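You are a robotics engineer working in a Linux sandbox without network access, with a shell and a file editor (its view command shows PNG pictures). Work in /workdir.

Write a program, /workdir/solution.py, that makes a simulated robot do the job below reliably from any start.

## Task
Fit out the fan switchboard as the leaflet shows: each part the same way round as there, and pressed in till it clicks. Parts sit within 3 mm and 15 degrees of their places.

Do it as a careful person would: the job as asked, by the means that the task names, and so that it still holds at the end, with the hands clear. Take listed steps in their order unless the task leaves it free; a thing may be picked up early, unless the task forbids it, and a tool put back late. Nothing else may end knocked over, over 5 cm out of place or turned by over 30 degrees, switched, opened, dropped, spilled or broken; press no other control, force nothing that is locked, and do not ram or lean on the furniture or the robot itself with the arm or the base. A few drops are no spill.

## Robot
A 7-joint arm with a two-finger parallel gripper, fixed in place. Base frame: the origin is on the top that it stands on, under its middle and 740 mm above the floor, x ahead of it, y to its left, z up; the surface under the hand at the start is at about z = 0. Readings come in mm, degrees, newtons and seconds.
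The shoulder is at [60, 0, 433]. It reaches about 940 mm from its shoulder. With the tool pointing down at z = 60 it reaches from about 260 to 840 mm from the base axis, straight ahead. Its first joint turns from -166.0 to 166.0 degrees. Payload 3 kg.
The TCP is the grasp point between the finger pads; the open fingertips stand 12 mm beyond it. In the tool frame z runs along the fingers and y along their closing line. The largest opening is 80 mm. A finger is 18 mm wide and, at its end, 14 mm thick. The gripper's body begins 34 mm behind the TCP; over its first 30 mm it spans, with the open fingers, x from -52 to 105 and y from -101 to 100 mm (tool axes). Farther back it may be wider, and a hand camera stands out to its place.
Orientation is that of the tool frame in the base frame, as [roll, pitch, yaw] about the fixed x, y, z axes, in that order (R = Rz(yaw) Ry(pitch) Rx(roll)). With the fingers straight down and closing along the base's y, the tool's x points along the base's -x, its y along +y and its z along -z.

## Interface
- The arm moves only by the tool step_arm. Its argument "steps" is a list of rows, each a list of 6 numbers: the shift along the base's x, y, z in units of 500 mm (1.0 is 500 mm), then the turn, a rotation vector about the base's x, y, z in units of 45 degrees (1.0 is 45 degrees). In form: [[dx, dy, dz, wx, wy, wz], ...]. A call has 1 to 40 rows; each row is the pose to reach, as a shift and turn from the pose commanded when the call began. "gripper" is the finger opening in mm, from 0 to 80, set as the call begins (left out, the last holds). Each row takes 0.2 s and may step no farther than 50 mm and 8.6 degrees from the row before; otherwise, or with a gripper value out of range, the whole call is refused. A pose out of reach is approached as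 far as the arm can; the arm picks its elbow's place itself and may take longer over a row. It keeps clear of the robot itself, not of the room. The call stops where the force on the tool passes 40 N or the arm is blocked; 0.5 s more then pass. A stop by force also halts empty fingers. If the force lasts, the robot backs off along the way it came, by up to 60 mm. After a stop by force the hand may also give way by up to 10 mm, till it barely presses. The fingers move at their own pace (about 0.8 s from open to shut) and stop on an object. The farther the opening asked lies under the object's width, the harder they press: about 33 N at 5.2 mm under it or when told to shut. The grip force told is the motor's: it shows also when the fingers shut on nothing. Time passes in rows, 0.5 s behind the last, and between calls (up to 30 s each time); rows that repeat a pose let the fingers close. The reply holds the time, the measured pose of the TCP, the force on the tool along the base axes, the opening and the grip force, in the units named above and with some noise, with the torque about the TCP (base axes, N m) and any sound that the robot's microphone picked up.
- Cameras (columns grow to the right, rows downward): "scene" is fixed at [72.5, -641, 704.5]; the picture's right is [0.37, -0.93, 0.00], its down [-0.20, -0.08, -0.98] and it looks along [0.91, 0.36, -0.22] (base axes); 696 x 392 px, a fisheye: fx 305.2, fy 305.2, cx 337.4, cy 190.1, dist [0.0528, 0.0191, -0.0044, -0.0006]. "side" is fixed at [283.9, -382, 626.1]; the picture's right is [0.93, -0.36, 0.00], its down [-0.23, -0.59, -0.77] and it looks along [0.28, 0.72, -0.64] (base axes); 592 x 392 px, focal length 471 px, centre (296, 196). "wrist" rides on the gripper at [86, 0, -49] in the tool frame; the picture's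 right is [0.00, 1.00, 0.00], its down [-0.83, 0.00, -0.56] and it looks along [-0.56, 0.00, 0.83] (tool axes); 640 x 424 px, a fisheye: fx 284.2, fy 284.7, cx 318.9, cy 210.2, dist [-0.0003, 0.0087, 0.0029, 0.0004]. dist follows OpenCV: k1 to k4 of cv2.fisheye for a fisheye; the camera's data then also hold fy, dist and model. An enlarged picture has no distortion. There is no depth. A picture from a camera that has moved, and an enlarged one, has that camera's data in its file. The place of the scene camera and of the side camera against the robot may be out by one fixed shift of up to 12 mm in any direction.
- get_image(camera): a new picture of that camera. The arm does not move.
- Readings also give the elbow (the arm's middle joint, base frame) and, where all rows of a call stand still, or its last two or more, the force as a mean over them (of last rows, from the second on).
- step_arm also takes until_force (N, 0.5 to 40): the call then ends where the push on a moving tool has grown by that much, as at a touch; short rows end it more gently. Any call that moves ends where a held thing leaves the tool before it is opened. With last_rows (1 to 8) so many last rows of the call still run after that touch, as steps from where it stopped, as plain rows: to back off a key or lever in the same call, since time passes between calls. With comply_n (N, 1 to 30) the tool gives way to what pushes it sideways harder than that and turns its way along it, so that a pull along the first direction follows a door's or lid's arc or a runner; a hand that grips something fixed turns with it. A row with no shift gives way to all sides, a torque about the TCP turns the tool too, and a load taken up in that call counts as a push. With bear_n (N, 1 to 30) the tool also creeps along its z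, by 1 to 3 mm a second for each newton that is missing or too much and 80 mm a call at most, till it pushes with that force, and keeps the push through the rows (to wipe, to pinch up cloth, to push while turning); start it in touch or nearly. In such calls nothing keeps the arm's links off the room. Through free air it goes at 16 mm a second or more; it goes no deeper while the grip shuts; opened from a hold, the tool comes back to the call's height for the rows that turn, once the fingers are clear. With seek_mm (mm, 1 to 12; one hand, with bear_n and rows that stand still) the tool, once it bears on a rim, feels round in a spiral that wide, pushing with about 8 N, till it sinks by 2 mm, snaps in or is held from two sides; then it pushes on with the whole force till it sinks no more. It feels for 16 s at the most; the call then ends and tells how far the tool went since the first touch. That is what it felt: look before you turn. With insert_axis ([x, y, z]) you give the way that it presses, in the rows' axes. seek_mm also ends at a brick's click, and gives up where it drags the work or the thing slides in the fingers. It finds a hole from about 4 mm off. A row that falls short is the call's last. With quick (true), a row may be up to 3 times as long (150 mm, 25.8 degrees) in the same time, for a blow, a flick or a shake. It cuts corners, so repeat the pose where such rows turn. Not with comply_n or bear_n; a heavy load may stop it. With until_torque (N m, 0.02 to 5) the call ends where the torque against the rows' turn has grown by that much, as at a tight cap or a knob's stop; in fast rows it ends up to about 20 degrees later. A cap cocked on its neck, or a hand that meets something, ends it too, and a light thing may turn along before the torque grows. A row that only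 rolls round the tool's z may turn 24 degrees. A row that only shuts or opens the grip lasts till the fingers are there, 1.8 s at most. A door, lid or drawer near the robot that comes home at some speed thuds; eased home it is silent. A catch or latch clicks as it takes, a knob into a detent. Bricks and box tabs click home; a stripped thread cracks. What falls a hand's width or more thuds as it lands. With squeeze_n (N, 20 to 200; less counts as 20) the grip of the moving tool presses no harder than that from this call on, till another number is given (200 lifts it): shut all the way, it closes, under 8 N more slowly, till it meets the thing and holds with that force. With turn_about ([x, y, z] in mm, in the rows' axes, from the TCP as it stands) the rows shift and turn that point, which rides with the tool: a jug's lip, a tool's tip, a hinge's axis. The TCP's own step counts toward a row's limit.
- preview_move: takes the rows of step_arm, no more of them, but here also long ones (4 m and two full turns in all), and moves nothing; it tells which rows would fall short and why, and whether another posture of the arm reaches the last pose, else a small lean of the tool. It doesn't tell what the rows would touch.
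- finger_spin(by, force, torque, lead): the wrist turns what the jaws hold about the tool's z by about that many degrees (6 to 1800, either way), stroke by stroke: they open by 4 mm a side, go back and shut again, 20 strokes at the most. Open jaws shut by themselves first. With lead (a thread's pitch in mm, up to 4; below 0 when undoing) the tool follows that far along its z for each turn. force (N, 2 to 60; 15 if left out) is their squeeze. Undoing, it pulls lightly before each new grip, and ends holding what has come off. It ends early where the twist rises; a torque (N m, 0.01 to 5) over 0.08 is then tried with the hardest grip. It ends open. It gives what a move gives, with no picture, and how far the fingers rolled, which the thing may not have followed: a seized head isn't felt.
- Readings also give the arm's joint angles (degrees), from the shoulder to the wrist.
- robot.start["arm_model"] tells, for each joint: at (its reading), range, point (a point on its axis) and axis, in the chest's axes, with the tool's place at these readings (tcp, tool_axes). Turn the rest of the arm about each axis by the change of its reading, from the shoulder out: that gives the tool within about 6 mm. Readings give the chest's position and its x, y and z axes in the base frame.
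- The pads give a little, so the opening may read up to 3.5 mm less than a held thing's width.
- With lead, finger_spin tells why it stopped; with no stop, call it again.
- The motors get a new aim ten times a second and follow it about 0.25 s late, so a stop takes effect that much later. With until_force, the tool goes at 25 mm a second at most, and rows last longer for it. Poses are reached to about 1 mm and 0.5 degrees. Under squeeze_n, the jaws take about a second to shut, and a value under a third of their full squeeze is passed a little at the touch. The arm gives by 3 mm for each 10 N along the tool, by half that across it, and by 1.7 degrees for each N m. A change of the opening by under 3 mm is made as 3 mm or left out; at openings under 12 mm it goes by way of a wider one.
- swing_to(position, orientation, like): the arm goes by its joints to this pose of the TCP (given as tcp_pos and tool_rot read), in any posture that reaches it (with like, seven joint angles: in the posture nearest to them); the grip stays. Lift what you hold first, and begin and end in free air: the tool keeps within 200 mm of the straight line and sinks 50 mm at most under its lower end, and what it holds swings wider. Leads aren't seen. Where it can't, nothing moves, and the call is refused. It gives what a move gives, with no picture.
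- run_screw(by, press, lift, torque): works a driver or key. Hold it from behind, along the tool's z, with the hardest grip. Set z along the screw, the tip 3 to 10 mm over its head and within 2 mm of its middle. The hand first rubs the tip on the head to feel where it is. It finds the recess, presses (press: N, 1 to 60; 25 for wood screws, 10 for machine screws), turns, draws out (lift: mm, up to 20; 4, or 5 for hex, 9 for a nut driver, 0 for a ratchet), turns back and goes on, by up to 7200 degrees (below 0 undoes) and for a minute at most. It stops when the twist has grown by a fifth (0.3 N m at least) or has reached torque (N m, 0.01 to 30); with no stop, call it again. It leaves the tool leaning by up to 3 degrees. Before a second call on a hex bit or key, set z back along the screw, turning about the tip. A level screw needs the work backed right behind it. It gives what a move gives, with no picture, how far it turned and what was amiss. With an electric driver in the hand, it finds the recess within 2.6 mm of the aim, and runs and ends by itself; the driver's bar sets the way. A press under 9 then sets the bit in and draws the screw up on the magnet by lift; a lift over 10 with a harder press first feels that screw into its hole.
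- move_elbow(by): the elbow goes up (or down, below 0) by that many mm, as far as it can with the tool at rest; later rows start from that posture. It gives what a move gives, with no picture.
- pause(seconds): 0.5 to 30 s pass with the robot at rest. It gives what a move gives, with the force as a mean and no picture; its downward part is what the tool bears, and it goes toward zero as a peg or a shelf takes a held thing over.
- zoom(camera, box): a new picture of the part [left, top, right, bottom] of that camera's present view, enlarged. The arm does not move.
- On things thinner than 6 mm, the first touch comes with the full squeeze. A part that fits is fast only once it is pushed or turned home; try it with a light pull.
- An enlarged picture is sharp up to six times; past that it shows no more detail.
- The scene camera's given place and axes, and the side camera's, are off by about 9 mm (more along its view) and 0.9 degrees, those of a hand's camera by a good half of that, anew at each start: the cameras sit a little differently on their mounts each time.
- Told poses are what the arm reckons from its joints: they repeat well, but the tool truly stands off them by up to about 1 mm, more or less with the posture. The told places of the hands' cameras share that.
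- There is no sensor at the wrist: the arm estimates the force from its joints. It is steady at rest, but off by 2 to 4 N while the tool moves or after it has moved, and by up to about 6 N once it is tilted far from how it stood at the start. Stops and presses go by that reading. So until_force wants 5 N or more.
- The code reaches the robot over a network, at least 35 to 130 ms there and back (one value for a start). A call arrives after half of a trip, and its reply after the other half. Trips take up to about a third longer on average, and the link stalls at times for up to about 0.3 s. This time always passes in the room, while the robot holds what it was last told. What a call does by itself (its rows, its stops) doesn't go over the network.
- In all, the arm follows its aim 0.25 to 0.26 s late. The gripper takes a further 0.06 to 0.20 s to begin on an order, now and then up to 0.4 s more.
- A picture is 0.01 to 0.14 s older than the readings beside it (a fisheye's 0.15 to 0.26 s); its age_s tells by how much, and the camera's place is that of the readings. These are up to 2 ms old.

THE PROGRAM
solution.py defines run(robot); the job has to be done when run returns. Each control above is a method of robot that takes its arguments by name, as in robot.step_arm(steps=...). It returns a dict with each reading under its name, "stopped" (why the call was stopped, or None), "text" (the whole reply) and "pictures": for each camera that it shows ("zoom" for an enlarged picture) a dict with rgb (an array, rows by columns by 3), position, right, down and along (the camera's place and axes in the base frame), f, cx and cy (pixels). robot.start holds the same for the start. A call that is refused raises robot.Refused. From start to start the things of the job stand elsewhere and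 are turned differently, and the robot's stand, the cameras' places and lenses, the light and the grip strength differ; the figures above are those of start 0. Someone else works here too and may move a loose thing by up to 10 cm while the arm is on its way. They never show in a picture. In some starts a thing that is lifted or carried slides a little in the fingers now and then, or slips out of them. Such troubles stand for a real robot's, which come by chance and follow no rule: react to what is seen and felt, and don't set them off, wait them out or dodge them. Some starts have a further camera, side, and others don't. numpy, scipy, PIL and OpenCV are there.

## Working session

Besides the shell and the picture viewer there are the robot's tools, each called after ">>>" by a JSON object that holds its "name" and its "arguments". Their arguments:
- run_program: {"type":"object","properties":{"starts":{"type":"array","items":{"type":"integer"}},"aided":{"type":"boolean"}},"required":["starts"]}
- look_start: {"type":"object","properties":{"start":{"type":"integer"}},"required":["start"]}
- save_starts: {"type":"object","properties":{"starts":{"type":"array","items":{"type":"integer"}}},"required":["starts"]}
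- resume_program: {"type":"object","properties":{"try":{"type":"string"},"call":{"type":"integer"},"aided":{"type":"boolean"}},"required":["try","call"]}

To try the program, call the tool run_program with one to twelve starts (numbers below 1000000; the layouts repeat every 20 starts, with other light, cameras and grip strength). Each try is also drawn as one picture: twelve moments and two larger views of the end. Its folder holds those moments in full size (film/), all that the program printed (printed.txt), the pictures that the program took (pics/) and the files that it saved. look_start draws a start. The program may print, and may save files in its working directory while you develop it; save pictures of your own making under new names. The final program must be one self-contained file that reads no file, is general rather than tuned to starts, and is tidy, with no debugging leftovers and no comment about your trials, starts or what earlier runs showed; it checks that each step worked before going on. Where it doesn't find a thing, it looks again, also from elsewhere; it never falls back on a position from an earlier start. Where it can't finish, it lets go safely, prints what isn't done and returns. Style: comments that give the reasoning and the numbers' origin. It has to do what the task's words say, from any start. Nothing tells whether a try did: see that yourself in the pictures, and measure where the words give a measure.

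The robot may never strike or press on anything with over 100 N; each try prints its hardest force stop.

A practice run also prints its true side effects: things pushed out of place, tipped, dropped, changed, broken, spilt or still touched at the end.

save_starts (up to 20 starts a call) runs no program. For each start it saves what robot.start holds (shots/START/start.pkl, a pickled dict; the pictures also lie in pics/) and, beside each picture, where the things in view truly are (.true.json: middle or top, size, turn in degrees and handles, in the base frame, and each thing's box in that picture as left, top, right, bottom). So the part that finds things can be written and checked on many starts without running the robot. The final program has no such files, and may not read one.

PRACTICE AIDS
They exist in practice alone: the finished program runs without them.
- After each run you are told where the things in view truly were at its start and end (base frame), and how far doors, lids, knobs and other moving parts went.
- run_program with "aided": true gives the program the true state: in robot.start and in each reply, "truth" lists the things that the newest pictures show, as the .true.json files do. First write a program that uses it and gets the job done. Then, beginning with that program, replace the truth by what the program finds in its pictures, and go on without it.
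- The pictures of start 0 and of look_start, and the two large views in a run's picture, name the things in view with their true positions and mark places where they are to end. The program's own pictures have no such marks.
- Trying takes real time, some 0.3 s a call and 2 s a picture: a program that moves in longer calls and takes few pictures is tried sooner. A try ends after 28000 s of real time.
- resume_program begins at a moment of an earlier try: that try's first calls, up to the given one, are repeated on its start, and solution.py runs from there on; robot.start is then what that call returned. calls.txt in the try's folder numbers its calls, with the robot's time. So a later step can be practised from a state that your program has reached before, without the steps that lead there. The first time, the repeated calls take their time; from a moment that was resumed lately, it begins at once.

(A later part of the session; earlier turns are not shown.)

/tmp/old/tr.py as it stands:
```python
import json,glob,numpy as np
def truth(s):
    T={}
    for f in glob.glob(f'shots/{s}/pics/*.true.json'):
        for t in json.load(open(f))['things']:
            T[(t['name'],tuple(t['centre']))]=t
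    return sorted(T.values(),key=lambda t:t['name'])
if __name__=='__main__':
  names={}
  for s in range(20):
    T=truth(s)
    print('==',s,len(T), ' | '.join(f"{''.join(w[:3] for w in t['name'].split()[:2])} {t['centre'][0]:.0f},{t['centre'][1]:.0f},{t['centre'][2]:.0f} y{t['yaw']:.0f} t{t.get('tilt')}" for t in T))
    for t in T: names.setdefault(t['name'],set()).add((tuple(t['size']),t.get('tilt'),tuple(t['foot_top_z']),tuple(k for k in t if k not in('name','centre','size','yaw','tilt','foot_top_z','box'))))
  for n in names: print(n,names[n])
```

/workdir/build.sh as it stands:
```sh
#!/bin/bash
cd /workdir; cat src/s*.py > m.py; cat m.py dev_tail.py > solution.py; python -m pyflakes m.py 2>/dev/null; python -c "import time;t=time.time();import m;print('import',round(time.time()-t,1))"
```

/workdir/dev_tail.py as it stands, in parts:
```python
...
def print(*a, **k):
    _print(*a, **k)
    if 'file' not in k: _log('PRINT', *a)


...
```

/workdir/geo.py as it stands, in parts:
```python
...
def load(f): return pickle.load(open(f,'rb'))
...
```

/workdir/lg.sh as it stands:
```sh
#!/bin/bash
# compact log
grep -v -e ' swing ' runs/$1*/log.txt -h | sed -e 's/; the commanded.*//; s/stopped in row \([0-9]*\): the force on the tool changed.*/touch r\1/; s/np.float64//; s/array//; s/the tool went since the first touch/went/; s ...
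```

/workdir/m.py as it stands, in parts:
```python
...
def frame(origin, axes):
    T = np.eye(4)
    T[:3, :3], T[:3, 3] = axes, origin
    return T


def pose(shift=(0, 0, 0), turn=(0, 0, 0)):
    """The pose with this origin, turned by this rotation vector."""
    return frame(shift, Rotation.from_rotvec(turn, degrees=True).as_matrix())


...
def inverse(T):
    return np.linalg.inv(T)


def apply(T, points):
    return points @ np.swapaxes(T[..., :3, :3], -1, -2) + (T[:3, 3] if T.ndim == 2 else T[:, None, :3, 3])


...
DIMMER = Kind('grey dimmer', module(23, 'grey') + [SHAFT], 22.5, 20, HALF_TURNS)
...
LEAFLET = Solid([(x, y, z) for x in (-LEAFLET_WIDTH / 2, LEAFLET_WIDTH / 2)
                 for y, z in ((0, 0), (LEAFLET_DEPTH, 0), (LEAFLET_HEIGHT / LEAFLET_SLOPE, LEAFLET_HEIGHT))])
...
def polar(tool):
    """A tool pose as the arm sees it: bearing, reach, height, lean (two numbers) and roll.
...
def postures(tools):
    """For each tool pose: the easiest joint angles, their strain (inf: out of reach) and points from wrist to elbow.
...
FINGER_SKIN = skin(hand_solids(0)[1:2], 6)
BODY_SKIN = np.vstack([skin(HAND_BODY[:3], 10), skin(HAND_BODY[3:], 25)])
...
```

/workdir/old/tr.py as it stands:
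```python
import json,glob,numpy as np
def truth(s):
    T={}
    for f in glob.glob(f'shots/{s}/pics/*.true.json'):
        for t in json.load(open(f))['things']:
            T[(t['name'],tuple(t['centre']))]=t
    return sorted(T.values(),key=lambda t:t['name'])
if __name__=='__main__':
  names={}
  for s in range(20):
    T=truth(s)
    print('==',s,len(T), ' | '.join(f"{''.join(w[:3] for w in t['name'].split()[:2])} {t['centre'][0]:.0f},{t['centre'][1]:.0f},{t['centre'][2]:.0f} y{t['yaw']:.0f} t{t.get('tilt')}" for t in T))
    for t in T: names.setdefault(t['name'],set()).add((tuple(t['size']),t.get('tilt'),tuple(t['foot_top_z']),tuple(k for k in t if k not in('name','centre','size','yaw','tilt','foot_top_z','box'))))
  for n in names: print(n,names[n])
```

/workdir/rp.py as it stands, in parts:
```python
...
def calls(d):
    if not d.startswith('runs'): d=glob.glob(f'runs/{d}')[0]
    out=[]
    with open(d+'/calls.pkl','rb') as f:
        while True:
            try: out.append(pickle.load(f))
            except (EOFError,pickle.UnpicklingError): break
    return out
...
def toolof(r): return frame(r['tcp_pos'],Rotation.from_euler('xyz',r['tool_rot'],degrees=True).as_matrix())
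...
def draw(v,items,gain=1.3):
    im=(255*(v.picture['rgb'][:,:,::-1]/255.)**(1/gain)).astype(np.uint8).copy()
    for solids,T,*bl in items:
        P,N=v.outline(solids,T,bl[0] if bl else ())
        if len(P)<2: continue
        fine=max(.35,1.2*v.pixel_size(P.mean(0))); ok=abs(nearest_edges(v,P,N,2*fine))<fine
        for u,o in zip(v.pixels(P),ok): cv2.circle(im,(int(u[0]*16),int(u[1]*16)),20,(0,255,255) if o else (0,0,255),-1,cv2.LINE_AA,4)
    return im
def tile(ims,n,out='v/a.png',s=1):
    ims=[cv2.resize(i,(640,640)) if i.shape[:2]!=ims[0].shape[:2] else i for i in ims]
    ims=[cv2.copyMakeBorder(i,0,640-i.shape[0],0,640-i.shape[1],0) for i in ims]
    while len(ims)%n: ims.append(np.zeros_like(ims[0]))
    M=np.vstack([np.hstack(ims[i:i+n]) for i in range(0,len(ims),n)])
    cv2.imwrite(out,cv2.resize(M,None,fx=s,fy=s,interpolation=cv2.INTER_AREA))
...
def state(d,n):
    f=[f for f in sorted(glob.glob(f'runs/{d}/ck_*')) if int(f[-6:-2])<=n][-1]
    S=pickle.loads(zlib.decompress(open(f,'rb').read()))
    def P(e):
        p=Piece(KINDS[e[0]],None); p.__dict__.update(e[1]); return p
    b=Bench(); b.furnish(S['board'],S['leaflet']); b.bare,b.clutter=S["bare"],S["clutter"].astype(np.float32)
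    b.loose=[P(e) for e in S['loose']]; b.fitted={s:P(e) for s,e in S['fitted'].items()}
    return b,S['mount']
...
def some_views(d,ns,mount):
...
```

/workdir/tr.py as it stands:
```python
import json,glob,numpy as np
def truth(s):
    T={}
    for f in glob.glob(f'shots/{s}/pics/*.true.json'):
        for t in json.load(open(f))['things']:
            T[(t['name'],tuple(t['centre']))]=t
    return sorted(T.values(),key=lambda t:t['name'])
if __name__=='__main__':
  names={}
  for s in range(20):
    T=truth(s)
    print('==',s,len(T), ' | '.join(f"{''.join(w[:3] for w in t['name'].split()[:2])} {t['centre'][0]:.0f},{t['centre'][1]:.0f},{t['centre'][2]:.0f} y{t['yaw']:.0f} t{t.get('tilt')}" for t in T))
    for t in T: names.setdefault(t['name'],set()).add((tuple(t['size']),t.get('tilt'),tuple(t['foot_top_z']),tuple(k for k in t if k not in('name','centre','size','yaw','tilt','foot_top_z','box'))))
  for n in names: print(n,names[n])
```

View /workdir/v/a.png

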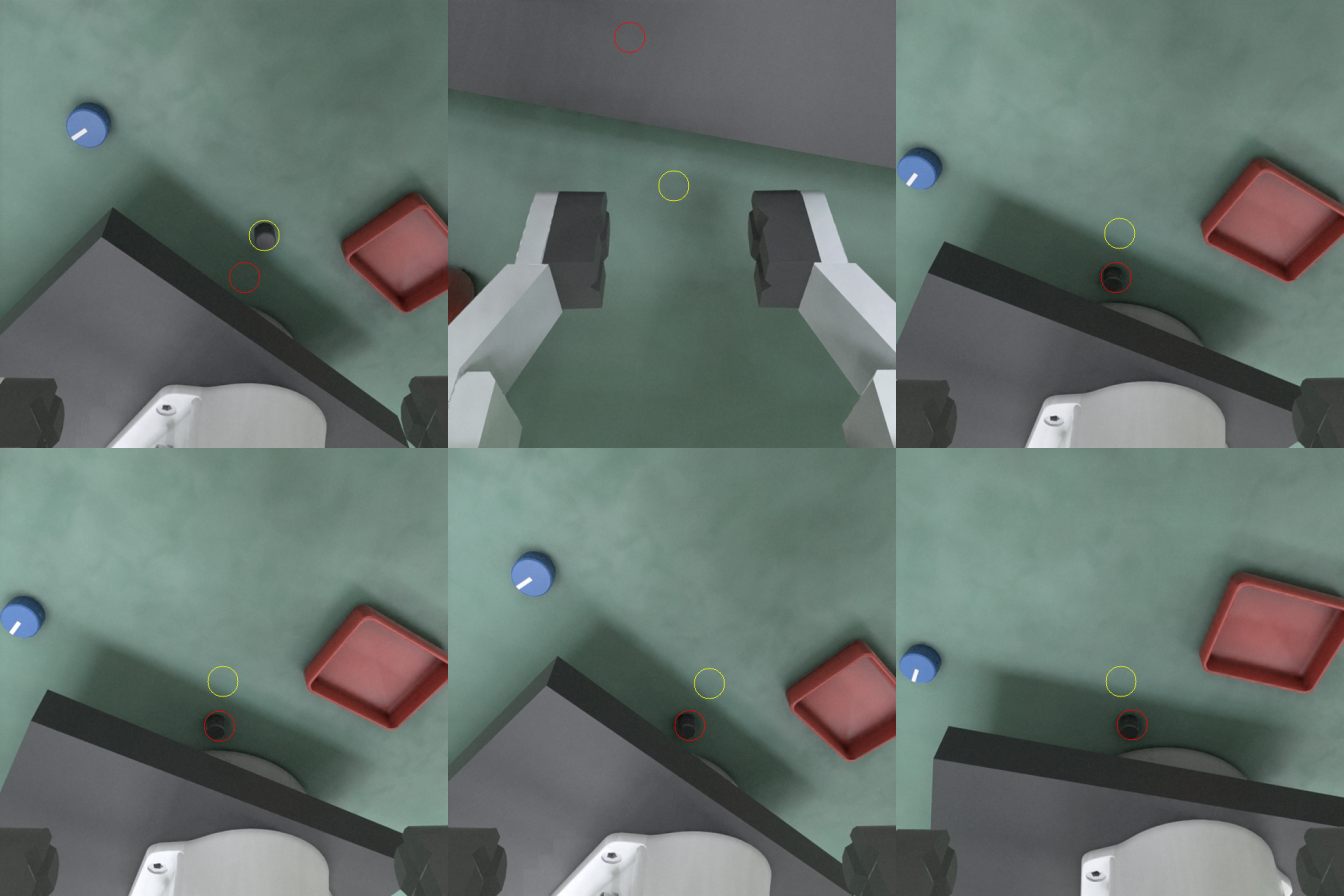

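```bash
cd /workdir; ./lg.sh 038_start3155 | grep -n -i -e 'passed\|force on\|40 N\|blocked' | head; echo; grep -n -i 'stopped' runs/038_start3155/log.txt | grep -v -i 'changed\|sank' | cut -c1-300 | head; echo; ./lg.sh 038_start3230 | grep -n -B6 -A3 'fingers met' | head -60
```

```text
168: call 629 t 1064.0 {'bear_n': 30, 'seek_mm': 3} [420.4, -32.4, 70.2] F [0.6, 0.4, 2.5] w 31.2 went: [-0.1, -0.3, -7.1]|heard: snap|stopped in row 10: the force on the tool passed its limit at 47 N (th

24:      call 101 t 165.0 {} [355.9, 293.0, 81.6] F [0.0, -4.0, 3.7] w 40.0 stopped in row 5: the held thing left the tool; the commanded pose is now the measured one
25:   SETBACK 101 in travel the arm stopped in row 5: the held thing left the tool
26:PRINT Step 1: the arm stopped in row 5: the held thing left the tool.
52:      call 173 t 283.7 {} [571.1, 288.8, 47.4] F [-2.7, -1.1, 2.1] w 40.0 stopped in row 18: the held thing left the tool; the commanded pose is now the measured on
53:   SETBACK 173 in travel the arm stopped in row 18: the held thing left the tool
54:PRINT Step 2: the arm stopped in row 18: the held thing left the tool.
64:      call 214 t 354.2 {} [571.8, 222.9, 114.8] F [-1.1, 0.0, 0.8] w 39.6 stopped in row 16: the held thing left the tool; the commanded pose is now the measured on
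65:   SETBACK 214 in travel the arm stopped in row 16: the held thing left the tool
66:PRINT Step 2: the arm stopped in row 16: the held thing left the tool.
147:      call 475 t 799.1 {} [582.6, 16.3, 115.1] F [0.3, 1.7, 3.5] w 40.3 stopped in row 17: the held thing left the tool; the commanded pose is now the measured on

180- SETBACK 659 in travel the arm stopped in row 5: the held thing left the tool
181-PRINT Step 9: the arm stopped in row 5: the held thing left the tool.
182- scan 668 [317. -64.] + ['grey dimmer [348. -66. 25.] up-0.9'] - []
183-== 668 t1099 step 8 grey dimmer [351. -71.2 36.9] up-0.89 y-57
184- confirm 674 [-0.4 0.5 -0. ] [-1.1 -0.1 -0.8] [0.37, 0.26, 0.25]
185- call 676 t 1119.4 {'until_force': 8} [345.3, -65.5, 29.4] F [0.4, -0.6, 1.3] w 64.0 touch r11
186: SETBACK 677 in take the fingers met something on the way down
187:PRINT Step 9: the fingers met something on the way down.
188- scan 684 [345. -66.] + [] - []
189-== 684 t1128 step 8 grey dimmer [351. -71.8 36.7] up-0.90 y-56
190- confirm 692 [ 0.3 -0.3 -0. ] [-0.3 -0.3 1.1] [0.25, 0.96, 0.92]
191- call 694 t 1151.5 {'until_force': 8} [345.8, -64.8, 30.9] F [0.4, 0.1, 1.1] w 64.0 touch r11
192: SETBACK 695 in take the fingers met something on the way down
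193:PRINT Step 9: the fingers met something on the way down.
194- scan 706 [346. -65.] + [] - []
195-== 706 t1172 step 8 grey dimmer [351.2 -71.5 36.8] up-0.90 y-57
196- confirm 716 [-0. -0.2 0.1] [ 0. -0. -0.1] [0.92, 0.98, 0.97]
```

```bash
cd /workdir; ./lg.sh 038_start3155 400 | sed -n '160,175p'; grep 'call  *629' runs/038_start3155/log.txt; ./lg.sh 038_start3230 | sed -n '170,215p'; cat > e55.py <<'E'
from rp import *
b,mount=state('038_start3230',668)
V=some_views('038_start3230',[668,674,692,716],mount)
ims=[]
for n,v in V.items():
    b,_=state('038_start3230',n+ (10 if n==674 else 0))
    p=[p for p in b.loose if p.kind is DIMMER][0]
    ims.append(draw(v,[(p.kind.solids,p.pose),([LEAFLET],b.leaflet)]))
tile(ims,2,s=.8)
E
python e55.py
```

```text
 take 601 [ 23. 589. 17. 0. 32. -180.] w 32.0 reads 31.5 cost 2.4
 put 611 [ 23. 593. 67. 25. 44. 30.]
== 611 t1036 step 6 green fuse carrier [597.8 235.8 0. ] up1.00 y-96
 confirm 615 [-0.9 -0.2 -0.6] [ 0.1 0.2 -0.9] [0.96, 0.97, 0.57]
 take 620 [ 24. 588. 25. 0. 0. 31.] w 32.0 reads 31.3 cost 0.0
 seat [-0.3 0.9 0.1] [ 0. -0. 0.3] [0.96]
 line_up 624 in hand [-0.3 0. -0.4] [-0.1 -1. -0. ] [0.97, 0.8] home [ 0.1 -0.8 34.2] [ 0.2 -1.2 -0.5]
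 call 626 t 1058.9 {'until_force': 8} [419.7, -33.1, 79.9] F [0.0, 0.7, 1.7] w 31.5 touch r3
 call 629 t 1064.0 {'bear_n': 30, 'seek_mm': 3} [420.4, -32.4, 70.2] F [0.6, 0.4, 2.5] w 31.2 went: [-0.1, -0.3, -7.1]|heard: snap|stopped in row 10: the force on the tool passed its limit at 47 N (the readings are from a
 press 630 True [ 0.1 -0.1 0.5] [-0.1 -0.1 -0.2] F [0.0, 1.4, -0.9]
 seat [0.7 0.7 0.6] [-0. -0. 0.2] [0.92]
 verify 633 [ 0.3 0. -0.4] [-0.1 0.3 0.1] [0.92, 0.98] clicked
== 633 t1068 step 7 cream fan regulator [ 342. -188.3 -0.1] up1.00 y165
 confirm 641 [ 0.2 -0. -0. ] [0. 0.2 0.3] [0.98, 0.95, 0.95]
 take 646 [-34. 339. 34. 0. 0. 71.] w 45.0 reads 44.5 cost 0.0
 seat [ 1. -0.2 0.1] [-0. -0. 0.2] [0.92]
      call 629 t 1064.0 {'bear_n': 30, 'seek_mm': 3} [420.4, -32.4, 70.2] F [0.6, 0.4, 2.5] w 31.2 the tool went since the first touch: [-0.1, -0.3, -7.1]|heard: snap|stopped in row 10: the force on the tool passed its limit at 47 N (the readings are from a
 seat [-0.1 -0.2 -0. ] [0. 0. 0.1] [0.9]
 line_up 642 in hand [ 0.3 -0.2 0.4] [-0.1 -0.1 0.1] [0.89, 0.87] home [-0.3 0.1 45.8] [ 0.3 -0.1 0.1]
 call 644 t 1064.6 {'until_force': 8} [466.1, 117.7, 57.9] F [0.0, -0.5, -2.9] w 44.5 heard: snap|touch r6
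 press 645 True [ 0.8 0.8 -0.1] [ 0. -0. -0.3] F [0.0, -0.8, -2.7]
 seat [-0.5 -0.1 -0. ] [ 0. -0. 0.2] [0.92]
 verify 648 [ 0. -0. 0.] [ 0.2 -0.2 0. ] [0.92, 0.96] clicked
== 648 t1068 step 8 grey dimmer [ 293.3 -107. 9.1] up0.12 y124
 confirm 652 [-0.1 -0.4 0.7] [-0.3 -0.2 -0.1] [0.96, 0.88, 0.88]
 take 657 [-20. 271. 16. -8. 6. -54.] w 45.0 reads 45.0 cost 0.5
 call 659 t 1087.7 {} [317.4, -63.7, 80.6] F [0.4, 0.3, 0.4] w 41.2 stopped in row 5: the held thing left the tool
 SETBACK 659 in travel the arm stopped in row 5: the held thing left the tool
PRINT Step 9: the arm stopped in row 5: the held thing left the tool.
 scan 668 [317. -64.] + ['grey dimmer [348. -66. 25.] up-0.9'] - []
== 668 t1099 step 8 grey dimmer [351. -71.2 36.9] up-0.89 y-57
 confirm 674 [-0.4 0.5 -0. ] [-1.1 -0.1 -0.8] [0.37, 0.26, 0.25]
 call 676 t 1119.4 {'until_force': 8} [345.3, -65.5, 29.4] F [0.4, -0.6, 1.3] w 64.0 touch r11
 SETBACK 677 in take the fingers met something on the way down
PRINT Step 9: the fingers met something on the way down.
 scan 684 [345. -66.] + [] - []
== 684 t1128 step 8 grey dimmer [351. -71.8 36.7] up-0.90 y-56
 confirm 692 [ 0.3 -0.3 -0. ] [-0.3 -0.3 1.1] [0.25, 0.96, 0.92]
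 call 694 t 1151.5 {'until_force': 8} [345.8, -64.8, 30.9] F [0.4, 0.1, 1.1] w 64.0 touch r11
 SETBACK 695 in take the fingers met something on the way down
PRINT Step 9: the fingers met something on the way down.
 scan 706 [346. -65.] + [] - []
== 706 t1172 step 8 grey dimmer [351.2 -71.5 36.8] up-0.90 y-57
 confirm 716 [-0. -0.2 0.1] [ 0. -0. -0.1] [0.92, 0.98, 0.97]
 call 718 t 1196.9 {'until_force': 8} [346.0, -64.8, 29.0] F [-0.9, -0.5, 1.5] w 64.0 touch r11
 take 722 [-13. 293. 27. 9. 0. 89.] w 23.1 reads 22.1 cost 6.3
 put 735 [ 40. 448. 75. -3. -8. -164.]
== 735 t1229 step 8 grey dimmer [401.5 277.6 37. ] up-0.89 y-111
 confirm 743 [-7.7 -3.3 1.9] [-0.6 20.3 40.5] [0.97, 0.17, 0.83]
 confirm 747 [ 0.8 0.7 -0.3] [ 0.1 0.1 -0.4] [0.83, 0.98, 0.89]
 take 752 [ 40. 451. 17. 10. 36. 16.] w 23.0 reads 23.1 cost 0.8
 put 762 [ 40. 436. 71. 0. 36. -180.]
== 762 t1275 step 8 grey dimmer [414.5 292.7 18.7] up0.17 y-140
 confirm 770 [0.2 0.5 0. ] [-0. 0.2 0. ] [0.89, 0.96, 0.96]
 take 775 [ 40. 434. 25. -0. -15. 0.] w 23.1 reads 23.0 cost 2.8
 call 779 t 1304.5 {'until_force': 8} [405.0, 284.9, 28.9] F [0.5, -1.5, 1.7] w 23.0 touch r8
 put 782 [ 40. 447. 74. 0. 57. 0.]
== 782 t1308 step 8 grey dimmer [405.7 285.4 0. ] up1.00 y-140
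 confirm 788 [ 0.5 2.8 -0.5] [-0.2 -0.6 0.1] [0.9, 0.25, 0.24]
 take 793 [ 40. 445. 34. 0. 0. -90.] w 45.0 reads 44.4 cost 0.0
 seat [0.2 0.3 0.2] [ 0. -0. 0.2] [0.91]
 line_up 799 in hand [ 0.1 -0. -3.4] [-0. -0.1 0. ] [0.86, 0.85] home [-0.3 0.1 42.1] [0.1 0.2 0. ]
 call 801 t 1336.0 {'until_force': 8} [422.8, 73.2, 67.8] F [0.0, -0.2, 0.2] w 44.1 touch r7
```

View /workdir/v/a.png

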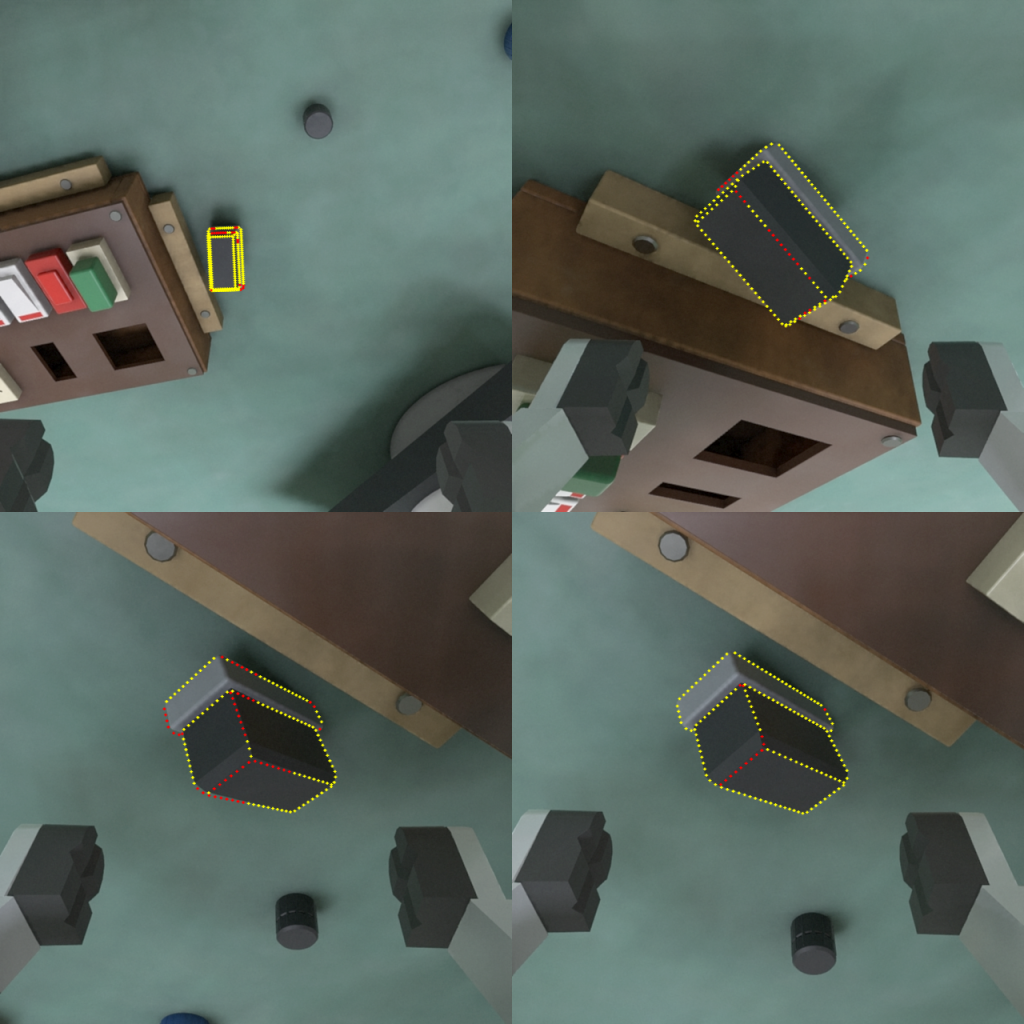

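```bash
cd /workdir; ./lg.sh 038_start3230 | grep -e SETBACK -e survey | cut -c1-160; cat > e56.py <<'E'
from rp import *
import sys
d=sys.argv[1]
b,mount=state(d,100)
Li=inverse(b.leaflet)
def dist(P):
    q=apply(Li,P); return (q@LEAFLET.planes[:,:3].T+LEAFLET.planes[:,3]).max(1).min()
out=[]
with open(glob.glob(f'runs/{d}')[0]+'/calls.pkl','rb') as f:
    n=-1; last=None
    while True:
        try: name,kw,r=pickle.load(f)
        except Exception: break
        n+=1
        if isinstance(r,str) or 'tcp_pos' not in r: continue
        T=toolof(r)
        if name=='step_arm' and last is not None:
            Ts=[frame(last[:3,3]+500*np.array(s[:3]),pose(turn=45*np.array(s[3:]))[:3,:3]@last[:3,:3]) for s in kw['steps']]
            F=FINGER_SKIN+r['width']/2*Y
            P=np.vstack([F,F*(1,-1,1),BODY_SKIN])
            dd_=min(dist(apply(U,P)) for U in Ts+[T])
            lk=postures(np.array(Ts))[2]
            out.append((dd_,dist(lk.reshape(-1,3))-65,n,T[:3,3].round()))
        last=T
for o in sorted(out,key=lambda o:o[0])[:5]: print(o)
print()
for o in sorted(out,key=lambda o:o[1])[:5]: print(o)
E
python e56.py 038_start3230 | sed 's/np.float64//g'; echo runs/038_start3043/ck_0308.z > resume.txt; grep -n -i "try" runs/038_start3043/calls.txt | head -3; sed -n 1,60p dev_tail.py | grep -n -i resume
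```

```text
survey 74 [447.9 47.2 0. ] up1.00 y-45 mount [-2.4 3.6 -2.1] [ 0.3 0. -0.4] 12 parts leaflet [ 647.5 -169.2 0. ] up1.00 y-45
 SETBACK 531 in carry the green fuse carrier is not in the fingers as planned
 SETBACK 659 in travel the arm stopped in row 5: the held thing left the tool
 SETBACK 677 in take the fingers met something on the way down
 SETBACK 695 in take the fingers met something on the way down
((11.80993790834529), (114.8486149563148), 58, array([496.,   0., 265.]))
((25.142429986240707), (119.11890185412796), 460, array([639.,  78.,  15.]))
((25.142429986240707), (119.10754872961064), 461, array([639.,  78.,  15.]))
((25.153783110758035), (119.36340432585018), 459, array([639.,  78.,  15.]))
((28.537033110758045), (122.50215185412793), 462, array([638.,  78.,  35.]))

((92.60481678365807), (85.16119214799494), 483, array([612., 228.,  22.]))
((92.52235354192364), (85.94721650665144), 484, array([612., 228.,  21.]))
((100.02235354192364), (93.01839941915378), 485, array([611., 227.,  66.]))
((37.21366249410744), (98.75529427118516), 826, array([549., -61.,  34.]))
((37.379911548030954), (99.01998158350418), 827, array([549., -61.,  34.]))
```

```bash
cd /workdir; cat >> e56.py <<'E'
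if len(sys.argv)>2:
  N=int(sys.argv[2])
  with open(glob.glob(f'runs/{d}')[0]+'/calls.pkl','rb') as f:
    for n in range(N+5):
        name,kw,r=pickle.load(f)
        if isinstance(r,str) or 'tcp_pos' not in r: continue
        T=toolof(r)
        if n>=N-6:
            print(n,name,polar(T).round(),r.get('stopped'),np.round(r['joint angles']),r['wrist_force'])
            if name=='step_arm':
                for s in kw['steps']:
                    U=frame(last[:3,3]+500*np.array(s[:3]),pose(turn=45*np.array(s[3:]))[:3,:3]@last[:3,:3])
                    F=FINGER_SKIN+r['width']/2*Y
                    P=apply(U,np.vstack([F,F*(1,-1,1),BODY_SKIN])); q=apply(Li,P); e=(q@LEAFLET.planes[:,:3].T+LEAFLET.planes[:,3]).max(1)
                    if n==N: print('    ',polar(U).round(),e.min().round(1),q[e.argmin()].round())
        last=T
E
python e56.py 038_start3230 58 | tail -32; python - <<'E'
import tr
for t in tr.truth(10):
    if 'leaf' in t['name']: print(t)
E
```

```text
(np.float64(100.02235354192364), np.float64(93.01839941915378), 485, array([611., 227.,  66.]))
(np.float64(37.21366249410744), np.float64(98.75529427118516), 826, array([549., -61.,  34.]))
(np.float64(37.379911548030954), np.float64(99.01998158350418), 827, array([549., -61.,  34.]))
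52 step_arm [ -29.  499.  266.    0.   -0. -134.] None [   6.    9.  -35.  137.    8.   36. -140.] [0.6, 0.0, -1.4]
53 step_arm [ -29.  499.  281.    0.   -0. -134.] None [   6.    6.  -35.  137.    6.   38. -139.] [0.3, -1.3, -1.8]
54 swing_to [ -29.  499.  280.    0.   -0. -135.] None [ -30.    5.    0.  137.    0.   37. -135.] [0.3, 0.9, 0.6]
55 step_arm [ -29.  500.  266.   -0.    0. -134.] None [ -29.    7.    0.  137.   -0.   36. -134.] [1.2, -0.4, -0.1]
58 step_arm [  0. 436. 265.  -0.  -0. -15.] None [ -2.  -2.   3. 149.   0.  32. -15.] [0.1, -1.2, 0.1]
     [ -29.  500.  266.   -0.    0. -134.] 43.9 [203. 146. 341.]
     [ -29.  500.  266.   -0.    0. -134.] 43.9 [203. 146. 341.]
     [ -28.  511.  266.   -0.    0. -128.] 41.1 [195. 150. 341.]
     [ -26.  522.  266.   -0.    0. -122.] 33.7 [ 61. 134. 300.]
     [ -25.  532.  266.   -0.    0. -115.] 25.0 [ 51. 144. 300.]
     [ -23.  541.  266.   -0.    0. -109.] 18.1 [ 42. 152. 300.]
     [ -22.  549.  266.   -0.    0. -103.] 13.5 [ 32. 158. 300.]
     [-20. 555. 266.  -0.   0. -96.] 12.2 [ 24. 160. 300.]
     [-19. 559. 266.  -0.   0. -90.] 11.8 [ 17. 160. 300.]
     [-17. 560. 266.  -0.   0. -84.] 14.7 [ 11. 156. 300.]
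     [-15. 559. 266.  -0.   0. -78.] 20.5 [  7. 149. 300.]
     [-14. 556. 266.  -0.   0. -71.] 28.9 [  4. 140. 300.]
     [-12. 550. 266.  -0.   0. -65.] 40.0 [  3. 127. 300.]
     [-11. 542. 266.  -0.   0. -59.] 53.5 [  4. 111. 300.]
     [ -9. 531. 266.  -0.   0. -53.] 68.4 [-30.  94. 300.]
     [ -8. 519. 266.  -0.   0. -46.] 83.6 [-25.  76. 300.]
     [ -6. 505. 266.  -0.   0. -40.] 100.5 [-19.  57. 300.]
     [ -5. 489. 265.  -0.   0. -34.] 118.8 [-11.  36. 300.]
     [ -3. 472. 265.  -0.   0. -28.] 138.3 [ -1.  13. 299.]
     [ -2. 454. 265.  -0.   0. -21.] 158.5 [ 10. -10. 299.]
     [  0. 436. 265.  -0.  -0. -15.] 179.2 [ 23. -34. 299.]
     [  0. 436. 265.  -0.  -0. -15.] 179.2 [ 23. -34. 299.]
59 step_arm [  0. 436. 266.   0.   0. -15.] None [ -2.  -2.   3. 149.   0.  33. -15.] [0.0, -0.8, 0.4]
62 step_arm [ 15. 620. 265.  -0.   0.   0.] None [  8.  24.   7. 111.  -4.  45.   3.] [-0.1, -0.2, 0.2]
{'name': 'leaflet', 'centre': [650.0, -168.0, 133.0], 'size': [420.0, 193.0, 265.0], 'yaw': -135.0, 'tilt': 0, 'foot_top_z': [0.0, 265.0], 'box': [120, 93, 232, 271]}
```

>>> {"name": "resume_program", "arguments": {"try": "038_start3043", "call": 308}}

```text
start 3043: the program crashed; ended at 541 s after 1 calls; force stops 0; side effects: none; picture: runs/039_start3043/film.png
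truly, at the start (base frame, mm): white switch module middle [363.0, 641.0, 11.0], turned 94.0 degrees; white switch module middle [50.0, 580.0, 11.0], turned -164.0 degrees; white switch module middle [375.0, 695.0, 11.0], turned -87.0 degrees; white switch module middle [238.0, 728.0, 11.0], turned 144.0 degrees; red indicator module middle [487.0, 710.0, 11.0], turned 26.0 degrees; ivory fuse holder middle [271.0, 611.0, 11.0], turned 31.0 degrees; cream fan regulator middle [410.0, 310.0, 20.0], turned -18.0 degrees; grey dimmer module middle [137.0, 391.0, 11.0], turned -24.0 degrees; white socket module middle [327.0, 269.0, 15.0], turned -120.0 degrees; green fuse carrier middle [158.0, 794.0, 8.0], turned 34.0 degrees; blue regulator knob middle [153.0, 256.0, 8.0], turned 77.0 degrees; black dimmer knob middle [176.0, 90.0, 8.0], turned -70.0 degrees; fan switchboard middle [283.0, 450.0, 23.0], turned -90.0 degrees; leaflet middle [567.0, 396.0, 133.0], turned -94.0 degrees
truly, at the end (base frame, mm): white switch module middle [318.0, 496.0, 42.0], turned -90.0 degrees; white switch module middle [318.0, 526.0, 42.0], turned -90.0 degrees; white switch module middle [318.0, 436.0, 42.0], turned -89.0 degrees; white switch module middle [318.0, 466.0, 42.0], turned -89.0 degrees; red indicator module middle [487.0, 710.0, 11.0], turned 26.0 degrees; ivory fuse holder middle [271.0, 611.0, 11.0], turned 31.0 degrees; cream fan regulator middle [410.0, 310.0, 20.0], turned -18.0 degrees; grey dimmer module middle [137.0, 391.0, 11.0], turned -24.0 degrees; white socket module middle [327.0, 269.0, 15.0], turned -120.0 degrees; green fuse carrier middle [158.0, 794.0, 8.0], turned 34.0 degrees; blue regulator knob middle [153.0, 256.0, 8.0], turned 77.0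 degrees; black dimmer knob middle [176.0, 90.0, 8.0], turned -70.0 degrees; fan switchboard middle [283.0, 451.0, 23.0], turned -90.0 degrees; leaflet middle [567.0, 396.0, 133.0], turned -94.0 degrees
Traceback (most recent call last):
  File "solution.py", line 2110, in run
    S = _pickle.loads(_zlib.decompress(open(open('/workdir/resume.txt').read().strip(), 'rb').read()))
                                       ~~~~^^^^^^^^^^^^^^^^^^^^^^^^^^^^^^^^^^^^^^^^^^^^^^^^^^
FileNotFoundError: [Errno 2] No such file or directory: 'runs/038_start3043/ck_0308.z'
```

```bash
cd /workdir; echo /workdir/runs/038_start3043/ck_0308.z > resume.txt; cat drops.txt; grep -n 'stop.txt' dev_tail.py
```

```text
0
141:if _os.path.exists('/workdir/stop.txt'): Job.assemble = lambda j: _print('survey only:', len(j.bench.loose), 'parts, lost', [k.name for k in j.bench.lost()])
```

>>> {"name": "resume_program", "arguments": {"try": "038_start3043", "call": 308}}

```text
start 3043: the program ran to its end; ended at 4797 s after 2441 calls; force stops 0; side effects: none; picture: runs/040_start3043/film.png
truly, at the start (base frame, mm): white switch module middle [363.0, 641.0, 11.0], turned 94.0 degrees; white switch module middle [50.0, 580.0, 11.0], turned -164.0 degrees; white switch module middle [375.0, 695.0, 11.0], turned -87.0 degrees; white switch module middle [238.0, 728.0, 11.0], turned 144.0 degrees; red indicator module middle [487.0, 710.0, 11.0], turned 26.0 degrees; ivory fuse holder middle [271.0, 611.0, 11.0], turned 31.0 degrees; cream fan regulator middle [410.0, 310.0, 20.0], turned -18.0 degrees; grey dimmer module middle [137.0, 391.0, 11.0], turned -24.0 degrees; white socket module middle [327.0, 269.0, 15.0], turned -120.0 degrees; green fuse carrier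 middle [158.0, 794.0, 8.0], turned 34.0 degrees; blue regulator knob middle [153.0, 256.0, 8.0], turned 77.0 degrees; black dimmer knob middle [176.0, 90.0, 8.0], turned -70.0 degrees; fan switchboard middle [283.0, 450.0, 23.0], turned -90.0 degrees; leaflet middle [567.0, 396.0, 133.0], turned -94.0 degrees
truly, at the end (base frame, mm): white switch module middle [319.0, 495.0, 42.0], turned -90.0 degrees; white switch module middle [319.0, 525.0, 42.0], turned -89.0 degrees; white switch module middle [319.0, 435.0, 42.0], turned -89.0 degrees; white switch module middle [319.0, 465.0, 42.0], turned -89.0 degrees; red indicator module middle [319.0, 405.0, 41.0], turned 91.0 degrees; ivory fuse holder middle [320.0, 375.0, 39.0], turned 90.0 degrees; cream fan regulator middle [247.0, 513.0, 44.0], turned -89.0 degrees; grey dimmer module middle [247.0, 450.0, 44.0], turned -89.0 degrees; white socket module middle [248.0, 387.0, 39.0], turned -90.0 degrees; green fuse carrier middle [320.0, 375.0, 57.0], turned 91.0 degrees; blue regulator knob middle [247.0, 513.0, 63.0], turned -90.0 degrees; black dimmer knob middle [129.0, 70.0, 8.0], turned -70.0 degrees; fan switchboard middle [283.0, 450.0, 23.0], turned -90.0 degrees; leaflet middle [567.0, 396.0, 133.0], turned -94.0 degrees
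Step 11: the black dimmer knob is not where it was.
Step 11: the black dimmer knob cannot be got at.
Step 11: the black dimmer knob cannot be got at.
Step 11: the black dimmer knob cannot be got at.
Step 11: the black dimmer knob cannot be got at.
Step 11: the black dimmer knob is not where it was.
Step 11: no black dimmer knob is to be seen.
Step 11: the black dimmer knob is not where it was.
Step 11: the black dimmer knob is not where it was.
Step 11: the black dimmer knob is not where it was.
Step 11: the black dimmer knob is not where it was.
Step 11: the black dimmer knob is not where it was.
Step 11: the black dimmer knob is not where it was.
Step 11: the black dimmer knob is not where it was.
Step 11: the black dimmer knob is not where it was.
Not fitted: black dimmer knob.
calls 2440 cpu 470
```

```bash
cd /workdir; ./lg.sh 040_start3043 | sed -n 1,14p; rm -f resume.txt; ./build.sh; cp -r src src_041; df -h /workdir | tail -1
```

```text
== 0 t541 step 4 red indicator [503.5 719.8 9. ] up0.12 y-63
 confirm 6 [-0.4 2.1 0.2] [-0.1 0.2 0.2] [0.97, 0.97]
 take 11 [ 59. 821. 22. 19. -20. 124.] w 35.5 reads 33.4 cost 6.0
 put 19 [ 88. 574. 66. -14. 23. -30.]
== 19 t588 step 4 red indicator [ 63.6 565.4 9.1] up0.12 y118
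 confirm 25 [ 0.3 -0.5 -1.2] [1.1 0.2 0.3] [0.97, 0.99, 0.99]
 take 30 [ 87. 577. 16. 26. 15. -120.] w 45.2 reads 45.0 cost 1.2
 put 40 [ 89. 512. 73. -26. 47. -29.]
== 40 t623 step 4 red indicator [ 68. 508. 0.] up1.00 y29
 confirm 44 [-0.1 0.4 -0.5] [ 0.1 0.6 -1.2] [0.99, 0.92, 0.93]
 take 49 [ 89. 508. 34. 0. 0. -29.] w 45.0 reads 44.5 cost 0.0
 seat [ 0.3 -0.4 -0. ] [0.1 0.1 0.2] [0.85]
 line_up 53 in hand [ 0.3 -1. 0.1] [ 0. -0.9 0.1] [0.87, 0.95] home [ 0.4 -0.7 44.5] [ 0.1 -1. 0.2]
 call 55 t 646.4 {'until_force': 8} [320.0, 404.4, 69.5] F [0.3, 0.7, -4.9] w 44.5 touch r6
import 0.8
/dev/vda        252G   11G   71G  13% /
```

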